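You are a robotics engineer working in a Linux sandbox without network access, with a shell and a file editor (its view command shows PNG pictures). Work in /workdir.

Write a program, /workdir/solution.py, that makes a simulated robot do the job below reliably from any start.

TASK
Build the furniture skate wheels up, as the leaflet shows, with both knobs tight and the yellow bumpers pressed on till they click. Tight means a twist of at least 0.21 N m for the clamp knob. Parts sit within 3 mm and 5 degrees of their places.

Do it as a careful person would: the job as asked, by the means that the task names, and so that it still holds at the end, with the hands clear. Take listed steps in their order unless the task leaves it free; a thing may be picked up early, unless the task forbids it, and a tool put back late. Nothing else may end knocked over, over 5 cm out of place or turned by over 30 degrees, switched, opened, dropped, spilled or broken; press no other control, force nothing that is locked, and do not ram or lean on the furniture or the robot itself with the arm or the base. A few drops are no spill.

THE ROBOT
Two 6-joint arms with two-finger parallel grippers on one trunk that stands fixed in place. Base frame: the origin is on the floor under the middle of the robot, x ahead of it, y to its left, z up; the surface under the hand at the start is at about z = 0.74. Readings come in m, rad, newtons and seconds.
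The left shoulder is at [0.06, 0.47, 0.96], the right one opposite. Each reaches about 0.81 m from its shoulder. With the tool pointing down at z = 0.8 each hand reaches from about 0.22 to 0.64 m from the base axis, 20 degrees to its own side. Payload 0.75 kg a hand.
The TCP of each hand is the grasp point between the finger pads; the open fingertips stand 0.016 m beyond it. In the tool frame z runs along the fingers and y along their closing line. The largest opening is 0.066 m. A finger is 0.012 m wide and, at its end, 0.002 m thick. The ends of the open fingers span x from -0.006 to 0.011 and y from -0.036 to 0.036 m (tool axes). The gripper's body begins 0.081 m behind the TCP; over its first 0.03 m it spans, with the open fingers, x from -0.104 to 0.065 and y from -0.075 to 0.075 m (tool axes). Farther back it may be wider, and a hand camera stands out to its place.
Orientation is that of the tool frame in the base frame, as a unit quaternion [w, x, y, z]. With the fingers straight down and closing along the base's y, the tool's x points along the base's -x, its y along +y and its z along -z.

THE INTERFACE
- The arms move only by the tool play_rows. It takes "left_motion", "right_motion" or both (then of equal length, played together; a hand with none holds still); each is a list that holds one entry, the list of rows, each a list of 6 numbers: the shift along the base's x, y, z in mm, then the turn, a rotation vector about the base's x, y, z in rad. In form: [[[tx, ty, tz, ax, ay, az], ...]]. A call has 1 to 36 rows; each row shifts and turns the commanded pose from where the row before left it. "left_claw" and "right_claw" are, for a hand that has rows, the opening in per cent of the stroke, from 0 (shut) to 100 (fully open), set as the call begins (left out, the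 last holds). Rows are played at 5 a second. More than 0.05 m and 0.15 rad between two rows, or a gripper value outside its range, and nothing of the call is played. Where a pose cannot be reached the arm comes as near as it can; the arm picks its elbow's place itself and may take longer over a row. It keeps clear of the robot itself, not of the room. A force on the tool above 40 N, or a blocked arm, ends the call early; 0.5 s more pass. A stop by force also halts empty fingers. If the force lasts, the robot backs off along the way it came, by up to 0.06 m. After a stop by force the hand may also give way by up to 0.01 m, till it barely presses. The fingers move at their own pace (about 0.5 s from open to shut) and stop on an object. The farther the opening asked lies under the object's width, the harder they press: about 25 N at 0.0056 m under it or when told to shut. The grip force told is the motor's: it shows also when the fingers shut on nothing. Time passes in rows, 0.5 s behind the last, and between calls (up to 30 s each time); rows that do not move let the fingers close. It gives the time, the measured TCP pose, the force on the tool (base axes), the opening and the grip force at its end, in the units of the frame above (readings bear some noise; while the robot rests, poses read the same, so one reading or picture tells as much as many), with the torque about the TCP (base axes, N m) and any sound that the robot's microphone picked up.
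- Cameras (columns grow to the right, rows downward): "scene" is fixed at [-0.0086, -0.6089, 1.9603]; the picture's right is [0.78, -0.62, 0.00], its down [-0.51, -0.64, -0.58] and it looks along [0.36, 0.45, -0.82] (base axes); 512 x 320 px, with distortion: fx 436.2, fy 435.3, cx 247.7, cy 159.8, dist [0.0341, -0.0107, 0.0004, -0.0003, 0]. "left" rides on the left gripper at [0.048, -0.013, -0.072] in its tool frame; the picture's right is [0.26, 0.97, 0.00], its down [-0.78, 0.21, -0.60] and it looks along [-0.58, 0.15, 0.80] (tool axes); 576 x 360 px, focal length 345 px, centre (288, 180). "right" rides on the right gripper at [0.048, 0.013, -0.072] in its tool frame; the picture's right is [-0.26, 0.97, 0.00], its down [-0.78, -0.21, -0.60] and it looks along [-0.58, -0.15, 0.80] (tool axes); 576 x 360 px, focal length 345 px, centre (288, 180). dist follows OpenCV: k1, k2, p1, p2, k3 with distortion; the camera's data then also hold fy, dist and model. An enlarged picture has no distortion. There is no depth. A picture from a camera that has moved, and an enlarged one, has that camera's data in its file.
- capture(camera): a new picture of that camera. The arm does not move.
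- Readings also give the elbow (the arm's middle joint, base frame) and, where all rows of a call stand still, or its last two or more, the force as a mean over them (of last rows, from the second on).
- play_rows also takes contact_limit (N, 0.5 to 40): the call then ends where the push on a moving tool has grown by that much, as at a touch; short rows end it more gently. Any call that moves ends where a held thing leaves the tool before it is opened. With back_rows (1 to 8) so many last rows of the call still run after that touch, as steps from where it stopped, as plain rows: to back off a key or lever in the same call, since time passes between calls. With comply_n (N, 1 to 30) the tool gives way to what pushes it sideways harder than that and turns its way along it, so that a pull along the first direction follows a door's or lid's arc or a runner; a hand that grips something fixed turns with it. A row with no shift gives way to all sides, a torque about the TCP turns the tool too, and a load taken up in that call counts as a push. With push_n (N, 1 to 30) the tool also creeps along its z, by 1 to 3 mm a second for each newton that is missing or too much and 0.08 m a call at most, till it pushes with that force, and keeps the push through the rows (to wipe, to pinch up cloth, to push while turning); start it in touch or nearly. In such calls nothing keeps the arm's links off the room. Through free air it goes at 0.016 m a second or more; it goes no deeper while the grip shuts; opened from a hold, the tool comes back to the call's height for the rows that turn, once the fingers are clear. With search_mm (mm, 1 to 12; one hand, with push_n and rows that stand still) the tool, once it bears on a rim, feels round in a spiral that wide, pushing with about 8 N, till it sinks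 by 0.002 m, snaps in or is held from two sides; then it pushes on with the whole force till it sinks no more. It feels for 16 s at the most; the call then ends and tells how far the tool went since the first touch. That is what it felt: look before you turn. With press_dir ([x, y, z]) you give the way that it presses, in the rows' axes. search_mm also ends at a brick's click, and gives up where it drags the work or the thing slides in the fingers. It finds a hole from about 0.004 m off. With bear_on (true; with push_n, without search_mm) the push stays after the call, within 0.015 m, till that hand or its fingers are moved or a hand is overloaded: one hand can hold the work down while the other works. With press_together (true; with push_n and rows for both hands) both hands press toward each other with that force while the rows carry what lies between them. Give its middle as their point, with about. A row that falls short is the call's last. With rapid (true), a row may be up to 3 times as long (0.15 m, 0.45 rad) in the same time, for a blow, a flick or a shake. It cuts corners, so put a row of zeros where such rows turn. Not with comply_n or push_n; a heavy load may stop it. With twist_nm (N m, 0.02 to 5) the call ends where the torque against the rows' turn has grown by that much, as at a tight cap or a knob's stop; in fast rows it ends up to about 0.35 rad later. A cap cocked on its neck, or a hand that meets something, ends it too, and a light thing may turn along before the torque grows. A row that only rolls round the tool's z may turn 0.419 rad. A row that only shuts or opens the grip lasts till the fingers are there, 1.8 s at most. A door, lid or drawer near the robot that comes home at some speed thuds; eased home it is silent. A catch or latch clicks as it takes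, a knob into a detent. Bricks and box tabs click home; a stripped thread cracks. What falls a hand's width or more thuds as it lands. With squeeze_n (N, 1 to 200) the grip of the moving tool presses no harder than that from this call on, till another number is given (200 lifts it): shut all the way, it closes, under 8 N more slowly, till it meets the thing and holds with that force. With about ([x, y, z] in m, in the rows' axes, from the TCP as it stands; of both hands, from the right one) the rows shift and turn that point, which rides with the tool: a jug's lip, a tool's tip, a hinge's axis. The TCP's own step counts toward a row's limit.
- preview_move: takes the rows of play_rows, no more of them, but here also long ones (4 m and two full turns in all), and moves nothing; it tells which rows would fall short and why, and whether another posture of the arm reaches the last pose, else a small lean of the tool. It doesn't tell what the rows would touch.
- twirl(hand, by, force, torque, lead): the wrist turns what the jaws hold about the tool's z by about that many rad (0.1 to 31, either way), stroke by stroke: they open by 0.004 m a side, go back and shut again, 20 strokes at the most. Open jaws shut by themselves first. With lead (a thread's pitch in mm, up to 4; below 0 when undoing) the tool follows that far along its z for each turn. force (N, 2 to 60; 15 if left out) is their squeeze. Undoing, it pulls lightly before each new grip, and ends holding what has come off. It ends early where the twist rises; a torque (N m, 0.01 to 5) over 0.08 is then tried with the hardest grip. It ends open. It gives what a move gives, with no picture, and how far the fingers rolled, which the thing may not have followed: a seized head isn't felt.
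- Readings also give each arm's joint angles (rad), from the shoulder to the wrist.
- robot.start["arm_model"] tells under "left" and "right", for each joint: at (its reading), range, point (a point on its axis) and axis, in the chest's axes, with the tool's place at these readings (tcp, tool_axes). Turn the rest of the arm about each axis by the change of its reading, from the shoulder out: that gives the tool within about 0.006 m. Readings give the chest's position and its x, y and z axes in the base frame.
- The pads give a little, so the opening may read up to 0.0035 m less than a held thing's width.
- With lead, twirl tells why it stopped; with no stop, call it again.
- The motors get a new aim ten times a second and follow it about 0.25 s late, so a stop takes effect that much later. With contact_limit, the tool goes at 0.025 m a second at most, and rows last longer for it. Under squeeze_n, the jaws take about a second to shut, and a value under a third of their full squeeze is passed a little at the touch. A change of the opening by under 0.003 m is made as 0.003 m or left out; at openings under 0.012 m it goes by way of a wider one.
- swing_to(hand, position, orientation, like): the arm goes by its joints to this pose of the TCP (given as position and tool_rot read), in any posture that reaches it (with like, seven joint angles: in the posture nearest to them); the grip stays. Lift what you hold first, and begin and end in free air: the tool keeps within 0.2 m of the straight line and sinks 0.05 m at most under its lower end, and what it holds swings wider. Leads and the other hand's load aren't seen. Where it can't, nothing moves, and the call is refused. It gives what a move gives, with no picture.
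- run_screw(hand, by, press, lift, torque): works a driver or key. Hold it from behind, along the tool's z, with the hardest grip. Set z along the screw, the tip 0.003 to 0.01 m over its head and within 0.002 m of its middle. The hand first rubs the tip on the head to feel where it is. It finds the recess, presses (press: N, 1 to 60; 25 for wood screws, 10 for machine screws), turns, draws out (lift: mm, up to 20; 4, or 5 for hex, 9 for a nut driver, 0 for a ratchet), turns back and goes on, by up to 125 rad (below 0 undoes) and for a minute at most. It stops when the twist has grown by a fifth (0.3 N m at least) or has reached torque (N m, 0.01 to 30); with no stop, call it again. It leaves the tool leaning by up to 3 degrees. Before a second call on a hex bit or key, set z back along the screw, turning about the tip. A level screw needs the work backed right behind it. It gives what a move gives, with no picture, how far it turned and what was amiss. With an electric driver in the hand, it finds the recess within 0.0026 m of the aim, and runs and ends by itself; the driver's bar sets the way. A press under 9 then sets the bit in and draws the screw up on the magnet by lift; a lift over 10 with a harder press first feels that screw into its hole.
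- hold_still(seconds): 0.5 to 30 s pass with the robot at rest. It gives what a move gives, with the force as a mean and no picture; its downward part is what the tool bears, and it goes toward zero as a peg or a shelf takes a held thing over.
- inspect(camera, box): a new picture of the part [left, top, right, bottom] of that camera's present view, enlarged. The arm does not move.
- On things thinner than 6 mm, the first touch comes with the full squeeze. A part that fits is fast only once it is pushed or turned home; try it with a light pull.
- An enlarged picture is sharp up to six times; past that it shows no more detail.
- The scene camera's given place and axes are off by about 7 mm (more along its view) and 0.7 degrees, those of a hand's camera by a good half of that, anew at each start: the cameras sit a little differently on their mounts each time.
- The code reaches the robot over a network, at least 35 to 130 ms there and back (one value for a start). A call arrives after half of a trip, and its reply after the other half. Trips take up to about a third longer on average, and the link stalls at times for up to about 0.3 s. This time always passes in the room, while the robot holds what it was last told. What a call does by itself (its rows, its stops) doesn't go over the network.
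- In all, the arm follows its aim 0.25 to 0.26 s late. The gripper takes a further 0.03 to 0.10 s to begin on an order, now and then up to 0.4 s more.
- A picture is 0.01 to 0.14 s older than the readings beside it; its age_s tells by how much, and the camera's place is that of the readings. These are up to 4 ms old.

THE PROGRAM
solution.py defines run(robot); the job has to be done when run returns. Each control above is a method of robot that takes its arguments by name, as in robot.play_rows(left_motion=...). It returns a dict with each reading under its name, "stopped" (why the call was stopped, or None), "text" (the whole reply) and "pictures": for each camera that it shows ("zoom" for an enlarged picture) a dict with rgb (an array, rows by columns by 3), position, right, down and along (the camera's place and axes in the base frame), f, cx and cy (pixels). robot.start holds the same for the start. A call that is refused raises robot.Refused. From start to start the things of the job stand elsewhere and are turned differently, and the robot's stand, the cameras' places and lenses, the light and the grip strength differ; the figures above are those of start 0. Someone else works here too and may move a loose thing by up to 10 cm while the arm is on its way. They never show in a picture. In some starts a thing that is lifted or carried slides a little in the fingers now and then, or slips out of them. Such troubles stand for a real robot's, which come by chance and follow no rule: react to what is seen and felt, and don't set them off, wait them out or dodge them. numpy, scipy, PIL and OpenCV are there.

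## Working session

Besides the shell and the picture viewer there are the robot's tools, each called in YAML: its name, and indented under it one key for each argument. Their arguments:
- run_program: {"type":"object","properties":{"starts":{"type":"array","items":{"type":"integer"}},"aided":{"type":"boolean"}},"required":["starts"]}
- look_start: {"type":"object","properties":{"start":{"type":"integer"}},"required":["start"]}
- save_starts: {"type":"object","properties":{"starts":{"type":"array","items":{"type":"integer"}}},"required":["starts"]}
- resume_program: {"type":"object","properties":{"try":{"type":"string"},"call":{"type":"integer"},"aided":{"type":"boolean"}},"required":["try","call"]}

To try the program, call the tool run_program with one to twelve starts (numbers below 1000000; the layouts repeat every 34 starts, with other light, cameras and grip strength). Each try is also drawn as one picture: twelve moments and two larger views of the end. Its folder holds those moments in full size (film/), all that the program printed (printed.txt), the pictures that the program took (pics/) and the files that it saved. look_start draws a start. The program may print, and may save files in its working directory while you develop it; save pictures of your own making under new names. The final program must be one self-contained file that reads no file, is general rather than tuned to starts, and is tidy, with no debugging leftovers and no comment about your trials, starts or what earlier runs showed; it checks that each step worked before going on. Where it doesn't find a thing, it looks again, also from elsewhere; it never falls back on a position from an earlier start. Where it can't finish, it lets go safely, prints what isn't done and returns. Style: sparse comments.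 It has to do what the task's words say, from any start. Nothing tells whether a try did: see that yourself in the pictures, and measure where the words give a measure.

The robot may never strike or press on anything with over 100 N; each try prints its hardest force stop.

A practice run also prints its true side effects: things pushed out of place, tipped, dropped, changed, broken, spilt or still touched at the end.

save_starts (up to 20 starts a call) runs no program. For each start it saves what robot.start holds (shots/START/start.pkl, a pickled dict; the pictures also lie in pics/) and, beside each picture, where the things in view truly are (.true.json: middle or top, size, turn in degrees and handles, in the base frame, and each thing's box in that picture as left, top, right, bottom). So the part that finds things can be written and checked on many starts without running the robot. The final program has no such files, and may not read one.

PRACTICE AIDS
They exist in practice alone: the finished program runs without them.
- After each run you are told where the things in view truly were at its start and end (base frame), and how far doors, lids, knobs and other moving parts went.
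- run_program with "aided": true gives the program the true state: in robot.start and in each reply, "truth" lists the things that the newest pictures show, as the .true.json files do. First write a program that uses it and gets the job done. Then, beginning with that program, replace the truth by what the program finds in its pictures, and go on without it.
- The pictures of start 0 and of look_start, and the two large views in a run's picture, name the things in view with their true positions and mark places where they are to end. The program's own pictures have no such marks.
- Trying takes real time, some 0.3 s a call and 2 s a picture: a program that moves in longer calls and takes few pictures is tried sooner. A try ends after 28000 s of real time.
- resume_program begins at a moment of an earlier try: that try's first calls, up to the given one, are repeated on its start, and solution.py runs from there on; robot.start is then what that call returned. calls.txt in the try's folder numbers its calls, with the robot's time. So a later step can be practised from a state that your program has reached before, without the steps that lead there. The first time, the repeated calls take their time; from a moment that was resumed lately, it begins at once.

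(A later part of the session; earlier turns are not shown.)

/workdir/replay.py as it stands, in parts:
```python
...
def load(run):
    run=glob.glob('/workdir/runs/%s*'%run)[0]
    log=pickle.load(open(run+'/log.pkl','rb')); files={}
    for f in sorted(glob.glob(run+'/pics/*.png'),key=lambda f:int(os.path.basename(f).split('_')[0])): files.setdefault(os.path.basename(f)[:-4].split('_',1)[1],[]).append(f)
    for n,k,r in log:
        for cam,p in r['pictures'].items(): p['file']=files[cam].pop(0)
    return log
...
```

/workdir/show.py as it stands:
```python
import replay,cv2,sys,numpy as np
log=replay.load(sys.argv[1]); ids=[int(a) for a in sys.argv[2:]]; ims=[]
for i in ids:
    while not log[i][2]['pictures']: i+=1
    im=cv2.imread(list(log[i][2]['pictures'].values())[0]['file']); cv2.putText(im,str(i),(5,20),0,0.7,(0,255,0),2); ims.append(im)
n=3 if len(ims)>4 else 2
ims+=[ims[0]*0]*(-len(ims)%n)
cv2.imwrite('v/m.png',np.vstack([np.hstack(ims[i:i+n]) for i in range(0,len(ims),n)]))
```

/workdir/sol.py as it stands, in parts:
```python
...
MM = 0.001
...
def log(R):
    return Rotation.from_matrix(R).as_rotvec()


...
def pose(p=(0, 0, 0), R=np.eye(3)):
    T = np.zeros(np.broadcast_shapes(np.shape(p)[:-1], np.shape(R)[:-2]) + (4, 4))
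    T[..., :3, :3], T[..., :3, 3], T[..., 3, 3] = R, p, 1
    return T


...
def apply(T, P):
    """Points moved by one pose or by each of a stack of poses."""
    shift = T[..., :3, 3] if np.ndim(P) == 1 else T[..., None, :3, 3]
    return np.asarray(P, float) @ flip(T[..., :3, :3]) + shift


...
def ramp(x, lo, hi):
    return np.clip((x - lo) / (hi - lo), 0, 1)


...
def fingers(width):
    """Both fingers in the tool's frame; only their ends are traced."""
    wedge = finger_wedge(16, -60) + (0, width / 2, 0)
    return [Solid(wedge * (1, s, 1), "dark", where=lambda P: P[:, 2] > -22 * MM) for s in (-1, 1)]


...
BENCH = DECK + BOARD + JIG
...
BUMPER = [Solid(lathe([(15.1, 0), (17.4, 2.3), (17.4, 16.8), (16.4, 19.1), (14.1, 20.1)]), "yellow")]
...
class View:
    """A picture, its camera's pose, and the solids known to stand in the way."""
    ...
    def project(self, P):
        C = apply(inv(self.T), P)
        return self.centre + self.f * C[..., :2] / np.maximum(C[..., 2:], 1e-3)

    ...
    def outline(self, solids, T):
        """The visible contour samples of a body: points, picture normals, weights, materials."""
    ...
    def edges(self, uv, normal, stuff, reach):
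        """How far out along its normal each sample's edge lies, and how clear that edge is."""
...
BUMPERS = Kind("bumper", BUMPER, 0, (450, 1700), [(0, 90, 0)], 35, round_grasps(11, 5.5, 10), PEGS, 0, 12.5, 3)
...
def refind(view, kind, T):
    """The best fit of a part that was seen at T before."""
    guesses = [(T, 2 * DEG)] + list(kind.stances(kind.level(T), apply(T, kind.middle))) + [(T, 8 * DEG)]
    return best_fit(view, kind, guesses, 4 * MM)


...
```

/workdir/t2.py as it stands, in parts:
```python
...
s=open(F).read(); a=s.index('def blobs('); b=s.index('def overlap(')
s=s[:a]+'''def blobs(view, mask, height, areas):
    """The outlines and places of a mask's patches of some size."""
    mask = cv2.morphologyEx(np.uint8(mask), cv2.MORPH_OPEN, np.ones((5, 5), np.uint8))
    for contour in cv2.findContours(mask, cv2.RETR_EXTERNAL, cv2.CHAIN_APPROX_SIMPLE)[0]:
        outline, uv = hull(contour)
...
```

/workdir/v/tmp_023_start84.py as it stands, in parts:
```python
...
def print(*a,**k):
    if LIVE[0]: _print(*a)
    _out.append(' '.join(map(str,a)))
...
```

```bash
cd /workdir; cat src/e_find.py
```

```text
# ---------------------------------------------------------------- parts

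PAD = np.array([2.5, 0, 10]) * MM


class Kind:
    """A sort of part: its shape, how it can lie, how it can be held, and where it goes.

    grasps[hold, way] is the tool's pose in the part's frame. The ways of one hold
    differ only by a turn that the part's symmetry or its axle allows.
    The part meets its pins at guide over its seat and sinks by itself to within rest of it."""

    def __init__(self, name, solids, period, area, falls, width, grasps, places, level, guide, rest):
        self.name, self.solids, self.period, self.area = name, solids, period, area
        self.body, self.middle = [s for s in solids if s.stuff], solids[0].middle
        self.corners = np.vstack([s.corners for s in solids])
        self.skin = np.vstack([self.corners[::2]] + [s.points[::4] for s in solids if s.bulky])
        self.radius = norm(self.corners[:, :2]).max()
        self.falls = [exp(np.array(w) * DEG) for w in falls]
        self.width, self.grasps = width * MM, grasps
        self.seats = [pose(np.r_[at, level] * MM) for at in places]
        self.guide, self.rest = guide * MM, rest * MM

    def resting(self, R, at):
        """Its pose when it is turned by R and let down with its coloured middle over a point, and the level it meets."""
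        T = pose((at - R @ self.middle) * (1, 1, 0), R)
        P = apply(T, self.skin)
        level = ground(P)
        depth = level - P[..., 2]
        return raised(T, depth.max(-1)), np.take_along_axis(level, depth.argmax(-1)[..., None], -1)[..., 0]

    def afloat(self, T):
        """How high its lowest point is over the deck, the board or the table."""
        P = apply(T, self.skin)
        return (P[..., 2] - ground(P)).min(-1)

    def level(self, T):
        """The orientation nearest to T's in which it can lie on level ground."""
        up = min([np.eye(3)] + self.falls, key=lambda R: abs(R[2, 2] - T[2, 2]))[2]
        return Rotation.align_vectors([UP], [T[:3, :3] @ up])[0].as_matrix() @ T[:3, :3]

    def stances(self, R, at):
        """The poses in which it may lie over a point, level or propped on a step, and the doubt about their tilt."""
        T, level = self.resting(R, at)
        yield T, 1.5 * DEG
        for out in np.array([(1, 0, 0), (-1, 0, 0), (0, 1, 0), (0, -1, 0)]):
            if ground(at + out * 8 * MM) < level <= ground(at - out * self.radius):
                poses, levels = self.resting(exp(np.outer(np.arange(3, 52, 3) * DEG, np.cross(UP, out))) @ R, at)
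                if (levels < level).any():
                    yield poses[np.argmax(levels < level)], 4 * DEG

    def crowds(self, T, seat):
        """Whether a part at T is in the way of one that is to go onto a seat."""
        return (abs(apply(inv(seat) @ T, self.skin)[:, :2]) < self.corners[:, :2].max(0) + MM).all(1).any()

    def askew(self, grasp):
        """By how much a grasp of a long part is turned off square; the part yields as the fingers shut."""
        return wrap(np.arctan2(-grasp[..., 0, 1], grasp[..., 1, 1]), np.pi) * (self.solids is BAR)

    def span(self, grasp):
        if self.solids is CASTOR:
            return np.where(abs(grasp[..., 0, 1]) > 0.95, 31 * MM, self.width)
        return np.where(abs(grasp[..., 2, 1]) > 0.95, self.corners[:, 2].max(), self.width)

    def opening(self, grasp, placing=False):
        return np.minimum(self.span(grasp) + (10 if placing else 18) * MM + 0.03 * abs(self.askew(grasp)), 66 * MM)

    def like(self, T, other):
        """The same pose of the part, turned by its symmetry to be nearest to another."""
        yaw = yaw_of(inv(T) @ other)
        return T @ pose(R=rot(2, yaw - wrap(yaw, np.pi) if self.period == np.pi else yaw))

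    def miss(self, T, goal):
        return gap(self.like(T, goal), goal)


def ground(P):
    x, y = abs(P[..., 0]), abs(P[..., 1])
    return np.where((x < 0.1) & (y < 0.15), 0, np.where((x < BOARD_HALF[0]) & (y < BOARD_HALF[1]), BOARD_Z, TABLE_Z))


def grasps(height, depth, tilts, yaws, swings=(0,), skews=(0,), shifts=(0,), rolls=(0,)):
    """Tool poses that bring the pads, depth behind the fingertips, to both sides of a point."""
    t, x, r = grid(tilts, shifts, rolls).T[..., None]
    a, s, k = grid(yaws, swings, skews).T * DEG
    way = pose(UP * height * MM, rot(0, s) @ rot(2, a)) @ pose(x[..., None] * (MM, 0, 0), rot(2, k))
    return way @ aim(np.zeros(3), 0, t * DEG) @ pose(R=rot(2, r * DEG)) @ pose((-PAD[0], 0, (depth - 16) * MM))


def round_grasps(height, depth, half):
    """Holds across a round part, and the two by its end faces."""
    yaws = np.arange(0, 360, 15)
    return np.vstack([grasps(height, depth, np.arange(-180, 180, 5), yaws), grasps(half, 6, [90], yaws, rolls=(90, -90))])


TILTS = np.arange(-65, 66, 5)
CASTORS = Kind("castor", CASTOR, np.pi, (300, 2600), [(0, 111, 0), (97, 0, 0)], 50,
               np.vstack([grasps(34, 10, TILTS, (0, 180), np.arange(-60, 61, 20)), grasps(32, 8, TILTS, (90, 270), [0] * 7)]),
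               CASTOR_SEATS, 0, 8, 0)
BARS = Kind("keeper bar", BAR, np.pi, (900, 4500), [], 32,
            grasps(8, 4, TILTS, (0, 180), skews=(0, -20, 20, -35, 35), shifts=(-32, 0, 32)), STUDS, 3, 23.5, 0)
KNOBS = Kind("clamp knob", KNOB, np.pi / 3, (250, 1500), [(0, 92, 0), (0, 180, 0)], 31,
             round_grasps(20, 6, 13), STUDS, 15, 11.5, 7)
BUMPERS = Kind("bumper", BUMPER, 0, (450, 1700), [(0, 90, 0)], 35, round_grasps(11, 5.5, 10), PEGS, 0, 12.5, 3)
KINDS = (CASTORS, BARS, KNOBS, BUMPERS)


class Part:
    """A part's pose, its seat once it is fitted, and its pose in the hand while it is held."""

    def __init__(self, kind, T, rank=0.0):
        self.kind, self.T, self.seat, self.grip, self.origin = kind, T, None, None, None
        self.rank, self.moves, self.setbacks = rank, 0, 0
        self.checked, self.tight = False, False

    @property
    def middle(self):
        return apply(self.T, self.kind.middle)

    @property
    def burden(self):
        """What it adds to a plan's cost; a part that strays on the deck is best taken first."""
        return self.setbacks - 3 * (ground(self.middle) == 0)

    def sits(self, seat):
        """Whether it is on the pins of a seat; a round part may still have to be screwed or pressed down."""
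        miss = self.kind.miss(self.T, seat)
        aside, above, askew = (6 * MM, 10 * MM, 20 * DEG) if self.kind.rest else (2.5 * MM, 2.3 * MM, 4 * DEG)
        return norm(miss[:2]) < aside and -miss[2] < above and norm(miss[3:]) < askew


def hanging(T):
    """A castor's pose once it has swung level about its axle."""
    return T @ about(rot(0, np.arctan2(-T[2, 1], T[2, 2])), UP * AXLE)


# ---------------------------------------------------------------- finding things

def reaches(view, p, doubt):
    """Search widths in pixels for a thing whose place is known within doubt."""
    first = np.clip(doubt * view.f / norm(p - view.T[:3, 3]), 4, 30)
    return np.geomspace(first, 2, int(np.log(first / 2) / 0.55) + 2).round().astype(int)


def hull(uv):
    """The convex outline of picture points, and its middle."""
    outline = cv2.convexHull(np.asarray(uv, np.float32))
    m = cv2.moments(outline)
    return outline, np.array([m["m10"], m["m01"]]) / max(m["m00"], 1e-6)


def blobs(view, mask, height, areas, fullness=0):
    """The outlines and places of a mask's patches of some size."""
    mask = cv2.morphologyEx(np.uint8(mask), cv2.MORPH_OPEN, np.ones((5, 5), np.uint8))
    for contour in cv2.findContours(mask, cv2.RETR_EXTERNAL, cv2.CHAIN_APPROX_SIMPLE)[0]:
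        outline, uv = hull(contour)
        p = view.on_level(uv, ground(view.on_level(uv, height)) + height)
        area = cv2.contourArea(outline) * ((p - view.T[:3, 3]) @ view.T[:3, 2] / view.f) ** 2 / norm(view.rays(uv))
        full = cv2.contourArea(contour) >= fullness * cv2.contourArea(outline)
        if full and areas[0] < area / MM ** 2 < areas[1] and -0.4 < p[0] < 0.25 and abs(p[1]) < 0.62:
            yield outline, p


def patches(view, kind, known):
    """The outlines and places of what may be parts of a kind, other than the known ones."""
    free = ~view.covered(view.screens[:1] + [(kind.body, p.T) for p in known])
    mask, height = np.uint8(view.maps[kind.body[0].stuff] > 0.5), kind.middle[2]
    if kind is not KNOBS:
        return list(blobs(view, mask & free, height, kind.area))
    found, brass = list(blobs(view, mask & free, height, kind.area)), view.maps["yellow"] > 0
    for hub, p in blobs(view, brass & free, 16 * MM, (80, 650)):
        R = rot(2, np.arange(18) * 20 * DEG) @ kind.falls[0]
        poses = pose(p - R @ KNOB[1].middle, R)
        dark = view.mean(view.maps["dark"] * mask * free + brass / 4, apply(poses, KNOB[0].core))
        if dark.max() > 0.25:
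            found.append((silhouette(view, kind, poses[dark.argmax()])[0], apply(poses[dark.argmax()], kind.middle)))
    # On a shaded table a knob stands out only by being darker still.
    for level in np.arange(3.4, 4.7, 0.1):
        for outline, p in blobs(view, mask & free & (view.light < level), height, (520, 1100), 0.8):
            if all(overlap(outline, other) < 0.6 for other, _ in found):
                found.append((outline, p))
    return found


def overlap(shape, outline):
    shared = cv2.intersectConvexConvex(shape, outline)[0]
    return shared / (cv2.contourArea(shape) + cv2.contourArea(outline) - shared)


def silhouette(view, kind, T):
    return hull(view.project(apply(T, np.vstack([s.corners for s in kind.body]))))


def likeness(view, kind, T, outline):
    """How well a part at T covers a patch; a knob's hub tells which way it points."""
    cover = overlap(silhouette(view, kind, T)[0], outline)
    if kind is KNOBS and lean_of(T) > 1:
        cover += 0.4 * view.mean(view.maps["yellow"] > 0, apply(T, KNOB[1].core)) - 0.15
    return cover


def lying_guesses(view, kind, outline, p):
    """Poses in which a part may lie there: how like the patch each is, and the doubt about its tilt."""
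    turns = [(rot(2, a), 0) for a in np.arange(0, kind.period or 0.1, 15 * DEG)]
    turns += [(rot(2, a) @ R, 2 * DEG) for R in kind.falls for a in np.arange(18 if R[2, 2] > -0.9 else 1) * 20 * DEG]
    target = hull(outline)[1]

    def recentred(T):
        middle = apply(T, kind.middle)
        return view.on_level(view.project(middle) + target - silhouette(view, kind, T)[1], middle[2])

    for R, rarity in turns:
        for T, doubt in kind.stances(R, recentred(kind.resting(R, p)[0])):
            T = pose(recentred(T) - apply(T, kind.middle)) @ T
            yield likeness(view, kind, T, outline), T, doubt + rarity


def fit_part(view, kind, guess, cov, doubt, shape=np.eye(4)):
    """Fits a part; shown is how much of it is in sight, score how much of that matches."""
    centre = apply(guess, kind.middle)
    fit = Fit([view], [s.moved(shape) for s in kind.solids], guess, cov, centre, reaches(view, centre, doubt))
    P = apply(fit.T, kind.solids[0].points[::3])
    fit.shown = np.mean(view.holds(view.project(P)) & ~view.hidden(P, view.screens[:1]))
    fit.score = fit.share if fit.count > 8 else 0.0
    return fit


def best_fit(view, kind, guesses, shift):
    """The best fit from a list of poses with the doubt about their tilt; the doubtful ones count less."""
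    fits = []
    for T, doubt in guesses:
        cov = spread((shift, shift, doubt / 35), (doubt, doubt, 40 * shift)) + view.doubt_at(apply(T, kind.middle))
        starts = [T]
        if kind is KNOBS and lean_of(T) > 1:
            starts, cov = [T, T @ pose(R=rot(2, 30 * DEG))], cov + spread(0, UP * 15 * DEG, T[:3, :3])
        fit = max((fit_part(view, kind, start, cov, max(shift, 6 * MM)) for start in starts), key=lambda f: f.score)
        fit.rank = fit.score - doubt / 2
        fits.append(fit)
        if fit.rank > 0.94:
            break
    return max(fits, key=lambda f: f.rank)


def find(view, kind, outline, p):
    """The best fit of a loose part to a patch."""
    guesses = [g[1:] for g in sorted(lying_guesses(view, kind, outline, p), key=lambda g: g[2] / 2 - g[0])[:8]]
    fit = best_fit(view, kind, guesses, 8 * MM)
    if fit.score < 0.75 and (abs(p[:2]) < np.add((0.119, 0.169), kind.radius)).all():
        propped = best_fit(view, kind, [(raised(T, 5 * MM), 14 * DEG) for T, _ in guesses[:4]], 8 * MM)
        fit = max(fit, propped, key=lambda f: f.rank)
    return fit


def refind(view, kind, T):
    """The best fit of a part that was seen at T before."""
    guesses = [(T, 2 * DEG)] + list(kind.stances(kind.level(T), apply(T, kind.middle))) + [(T, 8 * DEG)]
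    return best_fit(view, kind, guesses, 4 * MM)


def crossing(sightings, near):
    """The point that the sight lines through the middles of some patches pass closest."""
    A, b = 1e-3 * np.eye(3), 1e-3 * near
    for view, outline in sightings:
        d = unit(view.rays(hull(outline)[1]))
        across = np.eye(3) - np.outer(d, d)
        A, b = A + across, b + across @ view.T[:3, 3]
    return np.linalg.solve(A, b)


def find_anyhow(sightings, kind, middle):
    """The best fit of a part to its patches in several views, whichever way it is turned."""
    views, turn = [view for view, _ in sightings], np.arange(0, 360, 15)
    angles = grid(turn[:12], turn[:12] - 90, turn if kind is CASTORS else turn[:12] - 90)
    a, b, c = (angles if kind.period == np.pi else grid(turn, turn[:13], [0])).T * DEG
    R = rot(2, a) @ rot(1, b) @ rot(0, c)
    guesses = pose(middle - R @ kind.middle, R)
    guesses = guesses[kind.afloat(guesses) > -8 * MM]
    cover = [sum(likeness(view, kind, T, outline) for view, outline in sightings) for T in guesses]
    fits, tried = [], []
    for T in guesses[np.argsort(np.negative(cover) + 2 * kind.afloat(guesses))]:
        if all(norm(kind.miss(T, other)[3:]) > 10 * DEG for other in tried):
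            tried.append(T)
            fit = Fit(views, kind.solids, T, spread(5 * MM, 12 * DEG), middle, (10, 6, 4, 3, 2))
            afloat = kind.afloat(fit.T)
            fit.rank = fit.share * (fit.count > 20) - 0.3 * ramp(afloat, -2 * MM, -8 * MM) - 0.05 * ramp(afloat, 2 * MM, 30 * MM)
            fits.append(fit)
            if len(fits) == 30:
                break
    return max(fits, key=lambda f: f.rank, default=None)


def hollow_face(view, T):
    """Which end of a bumper is turned to the camera (1 top, -1 underside, 0 neither), and whether it shows a hole."""
    facing = unit(view.T[:3, 3] - apply(T, BUMPERS.middle)) @ T[:3, 2]
    P = apply(T, lathe([(r, 20 * (facing > 0)) for r in (1, 2.5, 10, 12)], sides=12))
    uv = view.project(P)
    if abs(facing) < 0.45 or not view.holds(uv).all() or view.hidden(P[:24], view.screens).any():
        return 0, False
    u, v = uv.round().astype(int).T
    light = view.rgb[v, u, :2].sum(1)
    note("face", facing, np.median(light[:24]) / np.median(light[24:]))
    return int(np.sign(facing)), np.median(light[:24]) < 0.8 * np.median(light[24:])


def find_deck(view):
    """The deck's rough pose in the view's frame: wood with the dark mat all round it."""
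    step, top = 4 * MM, 0.775
    xs, ys = np.arange(0.15, 1.0, step), np.arange(-0.6, 0.6, step)
    uv = view.project(grid(xs, ys, [top])).reshape(len(xs), len(ys), 2).astype(np.float32)
    free = ~view.covered(view.screens[:1])
    wood, mat = (cv2.remap(view.maps[name] * free, uv, None, cv2.INTER_LINEAR) for name in ("wood", "mat"))
    best = (-np.inf, None)
    for yaw in np.arange(-20, 21, 4) * DEG:
        x, y, _ = abs(grid(np.arange(-45, 46), np.arange(-60, 61), [0]) * step @ rot(2, yaw)).T.reshape(3, 91, 121)
        inside = (x < 0.1) & (y < 0.15)
        pattern = np.float32(inside) - (~inside & (x < 0.145) & (y < 0.21))
        _, score, _, (j, i) = cv2.minMaxLoc(cv2.filter2D(wood - mat, -1, pattern, borderType=cv2.BORDER_CONSTANT))
        best = max(best, (score, pose((xs[i], ys[j], top), rot(2, yaw))), key=lambda b: b[0])
    return best[1]


# ---------------------------------------------------------------- choosing grasps

BACK_OFF = pose(np.array([15, 0, -55]) * MM)


def room(poses, cloud, bodies):
    """For each tool pose, the least free space between the gripper and the things about it."""
    P = apply(poses, cloud)
    margin = np.broadcast_to(2 * MM + 0.05 * norm(cloud * (1, 0, 1) - UP * 16 * MM), P.shape[:2])
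    free = P[..., 2] - ground(P) - margin + 2.2 * MM
    lo, hi = P.min((0, 1)) - 0.03, P.max((0, 1)) + 0.03
    for solids, T in bodies:
        for s in solids:
            middle = apply(T, s.middle)
            if s.bulky and (middle + s.radius > lo).all() and (middle - s.radius < hi).all():
                near = ((P - middle) ** 2).sum(-1) < (s.radius + 0.02) ** 2
                distance = (apply(inv(T), P[near]) @ s.planes[:, :3].T + s.planes[:, 3]).max(1)
                free[near] = np.minimum(free[near], distance - margin[near])
    return free.min(1)


class Options:
    """What each grasp of a part at T costs an arm. Free space is checked only as it matters."""

    def __init__(self, arm, kind, T, bodies, placing=False, guide=0.0):
        askew = abs(kind.askew(kind.grasps))
        self.kind, self.poses, self.bodies = kind, T @ kind.grasps, bodies
        self.own = [(kind.solids, T)]
        self.widths, self.spans = kind.opening(kind.grasps, placing), kind.span(kind.grasps)
        self.q = arm.joints(self.poses)
        stages = (self.poses, self.poses @ BACK_OFF, raised(self.poses, guide + 0.015))
        spare = np.min([arm.spare(arm.joints(P)) for P in stages], 0)
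        up = self.poses[..., 2, :3]
        sight, slant, lean = np.arccos(np.clip([-up @ arm.mount[:3, 2], up[..., 1], -up[..., 2]], -1, 1)) / DEG
        cost = (ramp(spare, 0.15, 0) ** 2 + (sight / 70) ** 2 + ((slant - 90) / 35) ** 2 + (lean / 60) ** 2 + 4 * askew
                + (1.2 if guide else 0.5) * ramp(arm.bend(self.q), 1.0, 0.3) ** 2 + (guide > 0) * 2.5 * ramp(sight, 30, 60))
        aside = norm(apply(kind.grasps, PAD)[..., :2]) > 0.01
        cost += 0.5 * aside + 1.0 * (self.spans < kind.width) + arm.retried(self.poses)
        self.open = (spare > 0) & (lean < 67) & ~(placing & (askew > 0.1)) & ~((guide > 0) & aside)
        self.cost = np.where(self.open, cost, np.inf)

    def check(self, rank):
        chosen = self.open & (rank <= np.sort(np.where(self.open, rank, np.inf), None)[30]) & np.isfinite(rank)
        if chosen.any():
            poses, bodies = self.poses[chosen], self.bodies + self.own
            wide, shut = (np.array([gripper(w) for w in widths[chosen]]) for widths in (self.widths, self.spans))
            free = np.min([room(poses, wide, bodies), room(poses @ BACK_OFF, wide, bodies),
                           room(poses, shut, self.bodies) + 3.5 * MM], 0)
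            self.cost[chosen] += np.where(free > -1.5 * MM, ramp(free, 2 * MM, 0) / 2 + 3 * ramp(free, 0, -1.5 * MM), np.inf)
            self.open &= ~chosen

    def least(self):
        while self.open.flat[self.cost.argmin()]:
            self.check(self.cost)
        return self.cost.min()

    def pair(self, puts):
        """The cheapest hold that serves both to pick here and to put there: its cost and the two grasps."""
        roll = abs(self.q[:, :, None, 5] - puts.q[:, None, :, 5])
        extra = 0.15 * roll + (self.kind is CASTORS) * 2 * ramp(roll, 2.2, 3)
        while True:
            cost = self.cost[:, :, None] + puts.cost[:, None] + extra
            hold, i, j = np.unravel_index(cost.argmin(), cost.shape)
            if np.isinf(cost.min()) or not (self.open[hold, i] or puts.open[hold, j]):
                return cost.min(), self.kind.grasps[hold, i], self.kind.grasps[hold, j]
            self.check(cost.min(2))
            puts.check(cost.min(1))
```

```bash
cd /workdir; python3 show.py 026_start114 861 873 909 920; cat src/c_vision.py
```

```text
# ---------------------------------------------------------------- pictures

class View:
    """A picture, its camera's pose, and the solids known to stand in the way."""

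    def __init__(self, shot, T=None, cast=(0, 0)):
        self.rgb = shot["rgb"].astype(np.float32)
        self.f, self.centre = shot["f"], np.array([shot["cx"], shot["cy"]]) - 0.5
        self.size = np.array(self.rgb.shape[1::-1])
        self.T = pose(shot["position"], np.c_[shot["right"], shot["down"], shot["along"]]) if T is None else T
        self.screens, self.pivot, self.cov = [], self.T[:3, 3], np.zeros((6, 6))
        r, g, b = np.log(cv2.GaussianBlur(self.rgb, (0, 0), 0.8) + 6).transpose(2, 0, 1)
        self.light, self.tints = g, np.dstack([r - g, b - g])
        r, b = r - cast[0], b - cast[1]
        green = cv2.GaussianBlur(g - (r + b) / 2, (0, 0), 1.5)
        yellow = ramp(g - b - 0.8 * (r - g), 0.45, 0.75) * ramp(r - g, -0.1, 0.05)
        red = ramp(r - g, 0.55, 0.85)
        blue = ramp(b - r, 0.25, 0.6)
        wood = ramp(r - b, 0.25, 0.6) * (1 - red) * (1 - yellow)
        plain = (1 - red) * (1 - yellow) * (1 - blue)
        dim = plain * (1 - wood) * ramp(g, 4.9, 4.5)
        self.maps = {"yellow": yellow, "red": red, "blue": blue, "wood": wood, "mat": dim,
                     "black": dim * ramp(green, 0.045, 0.005), "dark": plain * ramp(g, 4.7, 3.6),
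                     "steel": plain * ramp(r - b, 0.7, 0.2), "shade": -2.5 * g}

    def project(self, P):
        C = apply(inv(self.T), P)
        return self.centre + self.f * C[..., :2] / np.maximum(C[..., 2:], 1e-3)

    def holds(self, uv, rim=0):
        return ((uv >= rim) & (uv <= self.size - 1 - rim)).all(-1)

    def rays(self, uv):
        uv = np.asarray(uv, float)
        return np.concatenate([(uv - self.centre) / self.f, np.ones_like(uv[..., :1])], -1) @ self.T[:3, :3].T

    def on_level(self, uv, z):
        d = self.rays(uv)
        return self.T[:3, 3] + d * (z - self.T[2, 3]) / np.minimum(d[..., 2:], -1e-3)

    def mean(self, image, P):
        uv = np.clip(self.project(P), 0, self.size - 1).astype(int)
        return image[uv[..., 1], uv[..., 0]].mean(-1)

    def hidden(self, P, bodies):
        out = np.zeros(len(P), bool)
        for solids, T in bodies:
            eye, Q = apply(inv(T), self.T[:3, 3]), apply(inv(T), P)
            to = np.array([s.middle for s in solids]) - eye
            near = (to ** 2).sum(1) - (unit(Q - eye) @ to.T) ** 2 < np.array([s.radius for s in solids]) ** 2
            for k in np.flatnonzero(near.any(0)):
                out[near[:, k]] |= solids[k].blocks(eye, Q[near[:, k]])
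        return out

    def covered(self, bodies):
        """The pixels that some bodies take up."""
        mask = np.zeros(self.size[::-1], np.uint8)
        for solids, T in bodies:
            for solid in solids:
                P = apply(T, solid.corners)
                if (apply(inv(self.T), P)[:, 2] > 0).any():
                    cv2.fillConvexPoly(mask, cv2.convexHull(self.project(P).astype(np.int32)), 1)
        return cv2.dilate(mask, np.ones((7, 7), np.uint8)) > 0

    def doubt_at(self, p):
        L = lever(p - self.pivot)
        return L @ self.cov @ L.T

    def outline(self, solids, T):
        """The visible contour samples of a body: points, picture normals, weights, materials."""
        eye, parts = apply(inv(T), self.T[:3, 3]), []
        for s in solids:
            if s.traced:
                front = s.normals @ eye + s.levels > 0
                rim = front[:, 0] != front[:, 1]
                use = rim | (front[:, 0] & s.sharp & s.creases)
                parts.append((s.points[use], s.along[use], s.outward[use], np.where(rim[use], s.stuff, "")))
        Q, along, outward, stuff = (np.concatenate(x) for x in zip(*parts))
        P = apply(T, Q)
        uv = self.project(P)
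        tangent = self.project(apply(T, Q + along * 0.1)) - uv
        length = np.linalg.norm(tangent, axis=1) + 1e-9
        normal = tangent[:, ::-1] * (1, -1) / length[:, None]
        lifted = apply(T, Q + outward * 0.15 * MM)
        normal *= np.where(((self.project(lifted) - uv) * normal).sum(1) < 0, -1, 1)[:, None]
        keep = self.holds(uv, 3) & (apply(inv(self.T), P)[:, 2] > 0.01)
        clear = lifted + unit(self.T[:3, 3] - P) * MM
        keep[keep] = ~self.hidden(clear[keep], [(solids, T)] + self.screens)
        return Q[keep], normal[keep], np.minimum(length[keep] * 10 / 4, 1), stuff[keep]

    def across(self, image, uv, normal, steps):
        side = normal[:, ::-1] * (1, -1)
        at = (uv[:, None] + steps[:, None] * normal[:, None]).astype(np.float32)
        return sum(cv2.remap(image, at + (k * side[:, None]).astype(np.float32), None, cv2.INTER_LINEAR,
                             borderMode=cv2.BORDER_REPLICATE) for k in (-1, 0, 1)) / 3

    def edges(self, uv, normal, stuff, reach):
        """How far out along its normal each sample's edge lies, and how clear that edge is."""
        pad = 6
        steps = np.arange(-2 * reach - pad, 2 * reach + pad + 1) / 2
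        colour = self.across(self.rgb, uv, normal, steps)
        slope = ndimage.gaussian_filter1d(colour, 1.6, axis=1, order=1)
        change = np.linalg.norm(slope, axis=2)
        tint = slope / (ndimage.gaussian_filter1d(colour, 1.6, axis=1) + 20)
        shade = tint.mean(2, keepdims=True)
        score = np.minimum(np.sqrt(shade[..., 0] ** 2 + 6 * ((tint - shade) ** 2).sum(2)) * 16, 1)
        for name in self.maps.keys() & set(stuff):
            use = stuff == name
            inside = self.across(self.maps[name], uv[use], normal[use], steps)
            glossy = 0.6 * score[use] if name == "black" else 0
            score[use] = np.maximum(-ndimage.gaussian_filter1d(inside, 2.6, axis=1, order=1) * 8, glossy)
        score = np.clip(score, 0, 1)[:, pad:-pad]
        best = (score * np.exp(-0.5 * (steps[pad:-pad] / reach) ** 2)).argmax(1)
        row = np.arange(len(uv))[:, None]
        near = best[:, None] + pad + np.arange(-3, 4)
        top = near[row[:, 0], change[row, near].argmax(1)]
        a, b, c = change[row, top[:, None] + (-1, 0, 1)].T
        offset = steps[top] + 0.25 * np.clip((a - c) / np.minimum(a - 2 * b + c, -1e-6), -1, 1)
        return offset, ramp(score[row[:, 0], best], 0.08, 0.4)


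class Fit:
    """A body's pose, drawn from a guess onto its contours in one or more views.

    cov is the guess's covariance: shift and turn about centre, in the views' axes."""

    def __init__(self, views, solids, guess, cov, centre=None, reaches=(14, 9, 5, 3, 2), start=np.zeros(6)):
        centre = guess[:3, 3] if centre is None else centre
        prior, x = inv(cov), start
        self.cov, self.share, self.count = cov, 0.0, 0.0
        for reach in reaches:
            T, found = twist(x, centre) @ guess, []
            for view in views:
                Q, normal, weight, stuff = view.outline(solids, T)
                if len(Q):
                    uv = view.project(apply(T, Q))
                    offset, clear = view.edges(uv, normal, stuff, reach)
                    found.append((view, Q, normal, weight, clear, (uv * normal).sum(1) + offset))
            if not found:
                break
            scale = max(0.7, reach / 3)
            for _ in range(4):
                T, H, g, good = twist(x, centre) @ guess, prior.copy(), -prior @ x, 0.0
                for view, Q, normal, weight, clear, seen in found:
                    P = apply(T, Q)
                    miss = seen - (view.project(P) * normal).sum(1)
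                    C = apply(inv(view.T), P)
                    push = np.c_[normal, -(normal * C[:, :2]).sum(1) / C[:, 2]] * view.f / C[:, 2:]
                    push = push @ view.T[:3, :3].T
                    J = np.c_[push, np.cross(P - centre - x[:3], push)]
                    w = weight * clear / (1 + (miss / (2 * scale)) ** 2) ** 2 / (2 * scale) ** 2
                    H += (J.T * w) @ J
                    g += (J.T * w) @ miss
                    good += (weight * clear)[abs(miss) < 1.3].sum()
                x = x + np.linalg.solve(H, g)
            self.cov, self.count = np.linalg.inv(H), good
            self.share = good / sum(f[3].sum() for f in found)
        self.x, self.T = x, twist(x, centre) @ guess
```

View /workdir/v/m.png

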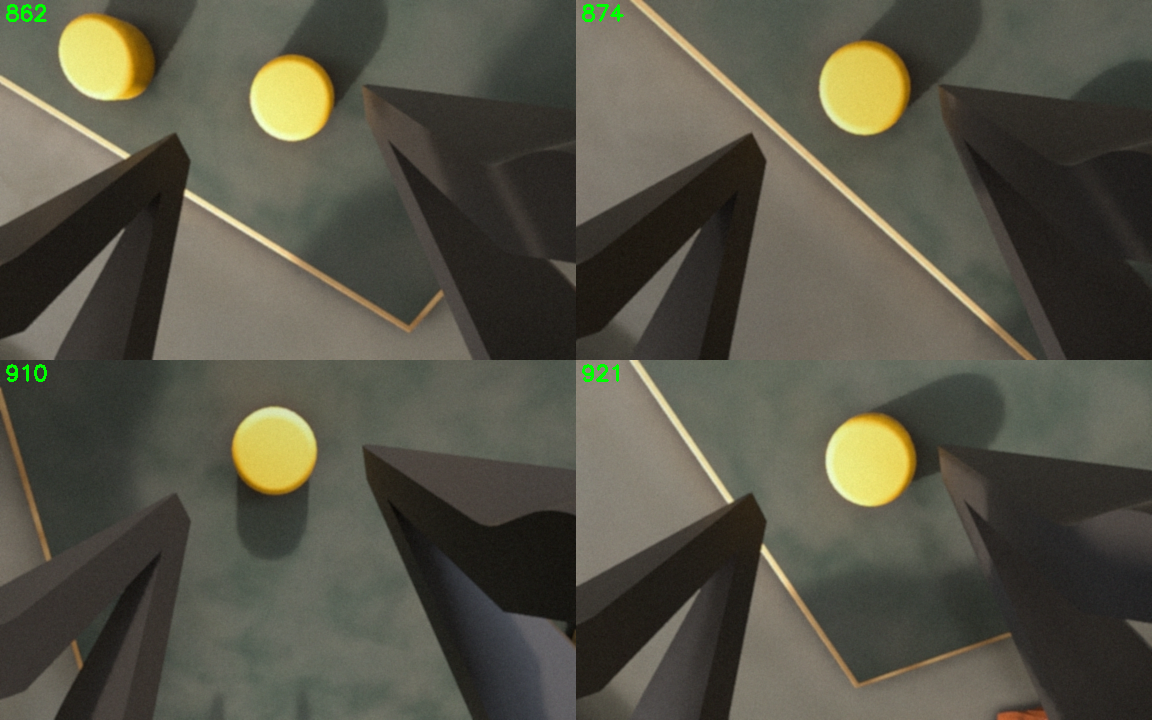

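```bash
cd /workdir; cat replay.py | head -60; cat views.py | head -60; cat t15.py
```

```text
"""Feeds a run's logged replies back to the program (the run's own copy, or the present one)."""
import pickle,glob,os,sys,cv2,numpy as np,types,io,contextlib
class End(BaseException): pass
def load(run):
    run=glob.glob('/workdir/runs/%s*'%run)[0]
    log=pickle.load(open(run+'/log.pkl','rb')); files={}
    for f in sorted(glob.glob(run+'/pics/*.png'),key=lambda f:int(os.path.basename(f).split('_')[0])): files.setdefault(os.path.basename(f)[:-4].split('_',1)[1],[]).append(f)
    for n,k,r in log:
        for cam,p in r['pictures'].items(): p['file']=files[cam].pop(0)
    return log
def filled(r): return dict(r,pictures={c:dict(p,rgb=cv2.imread(p['file'])[:,:,::-1].copy()) for c,p in r['pictures'].items()})
class Replay:
    replay=True
    class Refused(Exception): pass
    def __init__(s,log,upto=None): s.log=log; s.i=0; s.upto=upto or len(log); s.start=filled(log[0][2])
    def __getattr__(s,name):
        def call(**k):
            s.i+=1
            if s.i>=min(len(s.log),s.upto+1): raise End
            if s.log[s.i][0]!=name: print('DIVERGED at',s.i,file=sys.stderr); raise End
            return filled(s.log[s.i][2])
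        return call
def play(run,hook=None,upto=None,src=None,quiet=True):
    src=src or glob.glob('/workdir/runs/%s*/solution.py'%run)[0]
    m=types.ModuleType('m'); exec(compile(open(src).read(),src,'exec'),m.__dict__)
    if hook: m.HOOK.append(lambda what,*a:hook(m,len(m._R[0].log)-1,what,*a))
    try:
        with contextlib.redirect_stdout(io.StringIO() if quiet else sys.stdout): m.run(Replay(load(run),upto))
    except End: pass
    return m
"""views.py run upto -> v/run.pkl with (call, shot, T, cast, screens' tool, width) for each look"""
import replay,pickle,sys,numpy as np
out=[]
def hook(m,i,what,*a):
    if what=='look':
        arm,view,fit=a; out.append((i,view.rgb.astype(np.uint8),view.f,view.centre,inv(fit.T)@view.T if view.anchored else view.T,arm.cast.copy(),view.screens[0][1].copy() if not view.anchored else inv(fit.T)@view.screens[0][1],arm.width,fit.cov,view.pivot))
inv=np.linalg.inv
replay.play(sys.argv[1],hook,int(sys.argv[2])); pickle.dump(out,open('v/%s.pkl'%sys.argv[1],'wb')); print(len(out))
"""knob detection on saved views"""
import pickle,sys,time
from sol import *
np.set_printoptions(precision=1,suppress=True,linewidth=170)
def lying(p,yaw): return pose(np.array(p)*MM,rot(2,yaw*DEG)@rot(1,90*DEG))
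SETS={'025_start79':(lying((84,-461.5,-18.6),-78),972),'020_start48':(lying((84.4,-471,-18.5),-88),198),'025_start82':(lying((84.4,-471,-18.5),-88),178),
 '019_start45':(lying((84,-461.5,-18.6),-78),177),'018_start14':(lying((84.4,-471,-18.5),-88),30),
 '022_start99':(pose(np.array([-50.7,-453.4,-35])*MM,rot(2,13*DEG)),165),'021_start65':(pose(np.array([-50.7,-453.4,-35])*MM,rot(2,13*DEG)),9999)}
def views(r):
    T,upto=SETS[r]
    for i,rgb,f,c,C,cast,tool,w,cov,pivot in pickle.load(open('v/%s.pkl'%r,'rb')):
        if i>upto: break
        v=View(dict(rgb=rgb,f=f,cx=c[0]+.5,cy=c[1]+.5),C,cast); v.cov,v.pivot,v.i=cov,pivot,i
        v.screens=[(fingers(w+.5*MM),tool),([s for s in BENCH if s.bulky],np.eye(4))]
        P=apply(T,KNOB[0].corners)
        if v.holds(v.project(P),2).all() and v.hidden(P,v.screens[:1]).mean()<0.15 and (apply(inv(v.T),P)[:,2]>0).all(): yield v,T
if __name__=='__main__':
    tiles=[];tot=np.zeros(4,int)
    for r in SETS:
        for v,T in views(r):
            mid=apply(T,KNOBS.middle); sil=silhouette(v,KNOBS,T)[0]
            ps=[(o,p) for o,p in patches(v,KNOBS,[]) if norm(hull(o)[1]-v.project(mid))<45]
            t=time.time(); fits=[find(v,KNOBS,o,p) for o,p in ps]; t=time.time()-t; ref=refind(v,KNOBS,T)
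            def err(f): return norm(apply(f.T,KNOBS.middle)-mid)*1000,np.arccos(np.clip(f.T[:3,2]@T[:3,2],-1,1))/DEG
            acc=[f for f in fits if f.score>(0.68 if f.shown>.95 else .8) and f.shown>.7]
            good=any(err(f)[0]<6 and err(f)[1]<20 for f in acc); bad=any(not(err(f)[0]<6 and err(f)[1]<20) for f in acc)
            tot+=(1,good,bad,ref.score>.68)
            print(r[4:],v.i,'d %.0f'%(norm(v.T[:3,3]-mid)*1000),'ref %.2f'%ref.score,'|',' ; '.join('ov %.2f sc %.2f e %.0f %.0f'%(overlap(sil,o),f.score,*err(f)) for (o,_),f in zip(ps,fits)),'GOOD'*good,'BAD'*bad,'%.1fs'%t)
            im=np.ascontiguousarray(v.rgb[:,:,::-1]).astype(np.uint8); u,w=v.project(mid).astype(int)
            im=cv2.resize(cv2.copyMakeBorder(im,50,50,50,50,0)[w:w+100,u:u+100],None,fx=2,fy=2,interpolation=cv2.INTER_CUBIC)
            for o,_ in ps: cv2.polylines(im,[np.int32((o-np.float32([u-50,w-50]))*2)],True,(0,255,0),1)
            Q=v.outline(KNOB,ref.T)[0]
            for q in v.project(apply(ref.T,Q))[::2]: cv2.circle(im,tuple(np.int32((q+.25-(u-50,w-50))*2)),0,(0,0,255))
            cv2.putText(im,'%s/%d %.2f'%(r[9:],v.i,ref.score),(2,14),0,.5,(255,255,255),1); tiles.append(im)
    print('views, good, bad, refit ok',tot)
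    tiles+=[tiles[0]*0]*(-len(tiles)%9); cv2.imwrite('v/m.png',np.vstack([np.hstack(tiles[i:i+9]) for i in range(0,len(tiles),9)]))
```

```bash
cd /workdir; python3 views.py 026_start114 940 && cat > t18.py <<'E'
import pickle,sys
from sol import *
np.set_printoptions(precision=2,suppress=True,linewidth=190)
tiles=[]
for i,rgb,f,c,C,cast,tool,w,cov,pivot in pickle.load(open('v/026_start114.pkl','rb')):
    if i not in (862,874,910,921): continue
    v=View(dict(rgb=rgb,f=f,cx=c[0]+.5,cy=c[1]+.5),C,cast); v.cov,v.pivot,v.i=cov,pivot,i
    v.screens=[(fingers(w+.5*MM),tool),([s for s in BENCH if s.bulky],np.eye(4))]
    T=pose(np.array([-111.8,-242.5,-21] if i==874 else [-83.1,-321.4,-21])*MM)
    ref=refind(v,BUMPERS,T); print(i,ref.score,cast)
    u,w=v.project(apply(ref.T,BUMPERS.middle)).astype(int)
    im=cv2.resize(cv2.copyMakeBorder(rgb[:,:,::-1],60,60,60,60,0)[w:w+120,u:u+120],None,fx=3,fy=3,interpolation=cv2.INTER_CUBIC)
    ym=cv2.resize(cv2.copyMakeBorder(np.uint8(v.maps['yellow']*255),60,60,60,60,0)[w:w+120,u:u+120],None,fx=3,fy=3,interpolation=cv2.INTER_CUBIC)
    ym=np.dstack([ym]*3)
    Q,n,wt,st=v.outline(BUMPER,ref.T); uv=v.project(apply(ref.T,Q)); off,cl=v.edges(uv,n,st,2)
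    for q,o,k in zip(uv,off,cl):
        for x in (im,ym): cv2.circle(x,tuple(np.int32((q+.33-(u-60,w-60))*3)),1,(0,255,0) if k>.5 and abs(o)<1.3 else (0,0,255))
    tiles.append(np.vstack([im,ym]))
    if i==910: print(rgb[w-50:w-25,u].tolist())
cv2.imwrite('v/m.png',np.hstack(tiles))
E
python3 t18.py; grep -n "BUMPER" src/b_models.py
```

```text
130
862 0.5811496271916661 [-0.02 -0.01]
874 0.6640080377983395 [-0.02 -0.01]
910 0.594432509210201 [-0.02 -0.01]
[[95, 87, 73], [94, 86, 75], [95, 85, 73], [94, 83, 68], [93, 82, 63], [102, 92, 61], [139, 132, 83], [187, 184, 124], [215, 217, 156], [218, 225, 170], [219, 228, 177], [215, 227, 176], [217, 228, 176], [217, 228, 172], [212, 221, 160], [216, 223, 155], [220, 222, 146], [217, 219, 133], [216, 214, 122], [217, 210, 113], [219, 209, 107], [218, 206, 105], [219, 209, 106], [221, 209, 105], [216, 205, 100]]
921 0.5948867481577688 [-0.02 -0.01]
125:BUMPER = [Solid(lathe([(15.1, 0), (17.4, 2.3), (17.4, 16.8), (16.4, 19.1), (14.1, 20.1)]), "yellow")]
```

View /workdir/v/m.png

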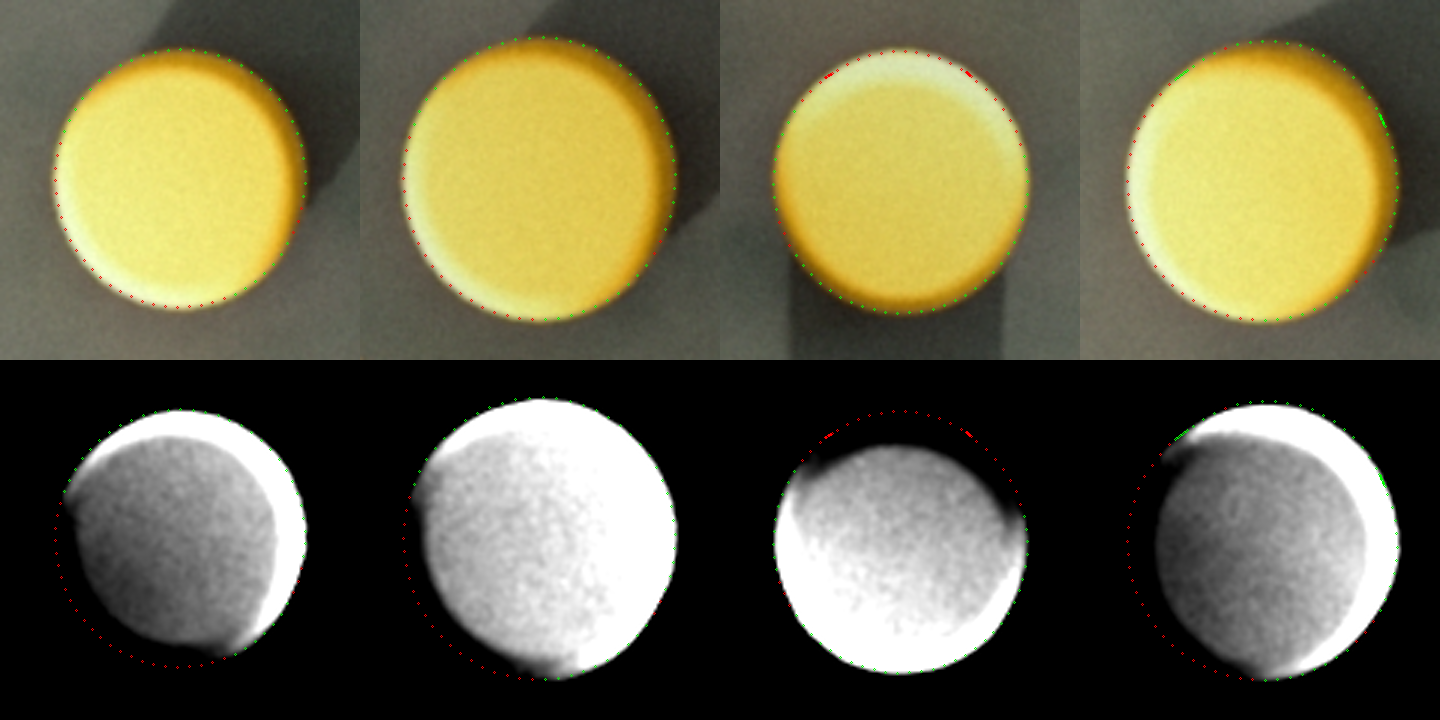

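```bash
cd /workdir; cat > t19.py <<'E'
import glob,cv2,numpy as np,sys,pickle
from sol import ramp
out=[]
for d in sorted(glob.glob('runs/02*_start*')+glob.glob('runs/01[5-9]*_start*')):
    fs=sorted(glob.glob(d+'/pics/*left.png')+glob.glob(d+'/pics/*right.png'))
    for f in fs[::2]:
        rgb=cv2.imread(f)[:,:,::-1].astype(np.float32)
        r,g,b=np.log(cv2.GaussianBlur(rgb,(0,0),.8)+6).transpose(2,0,1)
        yellow=ramp(g-b-.8*(r-g),.45,.75)*ramp(r-g,-.1,.05)
        pale=ramp(g,5.2,5.3)*ramp(g-b-4*np.maximum(r-g,0),.12,.25)
        m=cv2.morphologyEx(np.uint8((pale>.5)&(yellow<.5)),cv2.MORPH_OPEN,np.ones((5,5),np.uint8))
        out.append((int(m.sum()),f))
out.sort(reverse=True); pickle.dump(out,open('v/pale.pkl','wb'))
print(len(out),[o[0] for o in out[:400:10]])
E
time python3 t19.py
cat > t20.py <<'E'
import pickle,cv2,numpy as np,sys,collections
from sol import ramp
out=pickle.load(open('v/pale.pkl','rb')); seen=collections.Counter(); tiles=[]
for n,f in out:
    k=f.split('/')[1]+f[-8:]
    if seen[k]>=1: continue
    seen[k]+=1
    im=cv2.imread(f); rgb=im[:,:,::-1].astype(np.float32)
    r,g,b=np.log(cv2.GaussianBlur(rgb,(0,0),.8)+6).transpose(2,0,1)
    yellow=ramp(g-b-.8*(r-g),.45,.75)*ramp(r-g,-.1,.05)
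    pale=ramp(g,5.2,5.3)*ramp(g-b-4*np.maximum(r-g,0),.12,.25)
    cs=cv2.findContours(np.uint8((pale>.5)&(yellow<.5)),cv2.RETR_LIST,cv2.CHAIN_APPROX_SIMPLE)[0]
    cv2.drawContours(im,cs,-1,(255,0,255),1)
    im=cv2.resize(im,None,fx=.6,fy=.6,interpolation=cv2.INTER_AREA); cv2.putText(im,'%s %d'%(k[:-4],n),(3,14),0,.45,(255,255,255),1); tiles.append(im)
    if len(tiles)==20: break
cv2.imwrite('v/m.png',np.vstack([np.hstack(tiles[i:i+4]) for i in range(0,20,4)]))
E
python3 t20.py
```

```text
4040 [11325, 1786, 838, 464, 304, 196, 135, 89, 48, 0, 0, 0, 0, 0, 0, 0, 0, 0, 0, 0, 0, 0, 0, 0, 0, 0, 0, 0, 0, 0, 0, 0, 0, 0, 0, 0, 0, 0, 0, 0]
real	1m19.098s
user	1m7.283s
sys	0m7.232s
```

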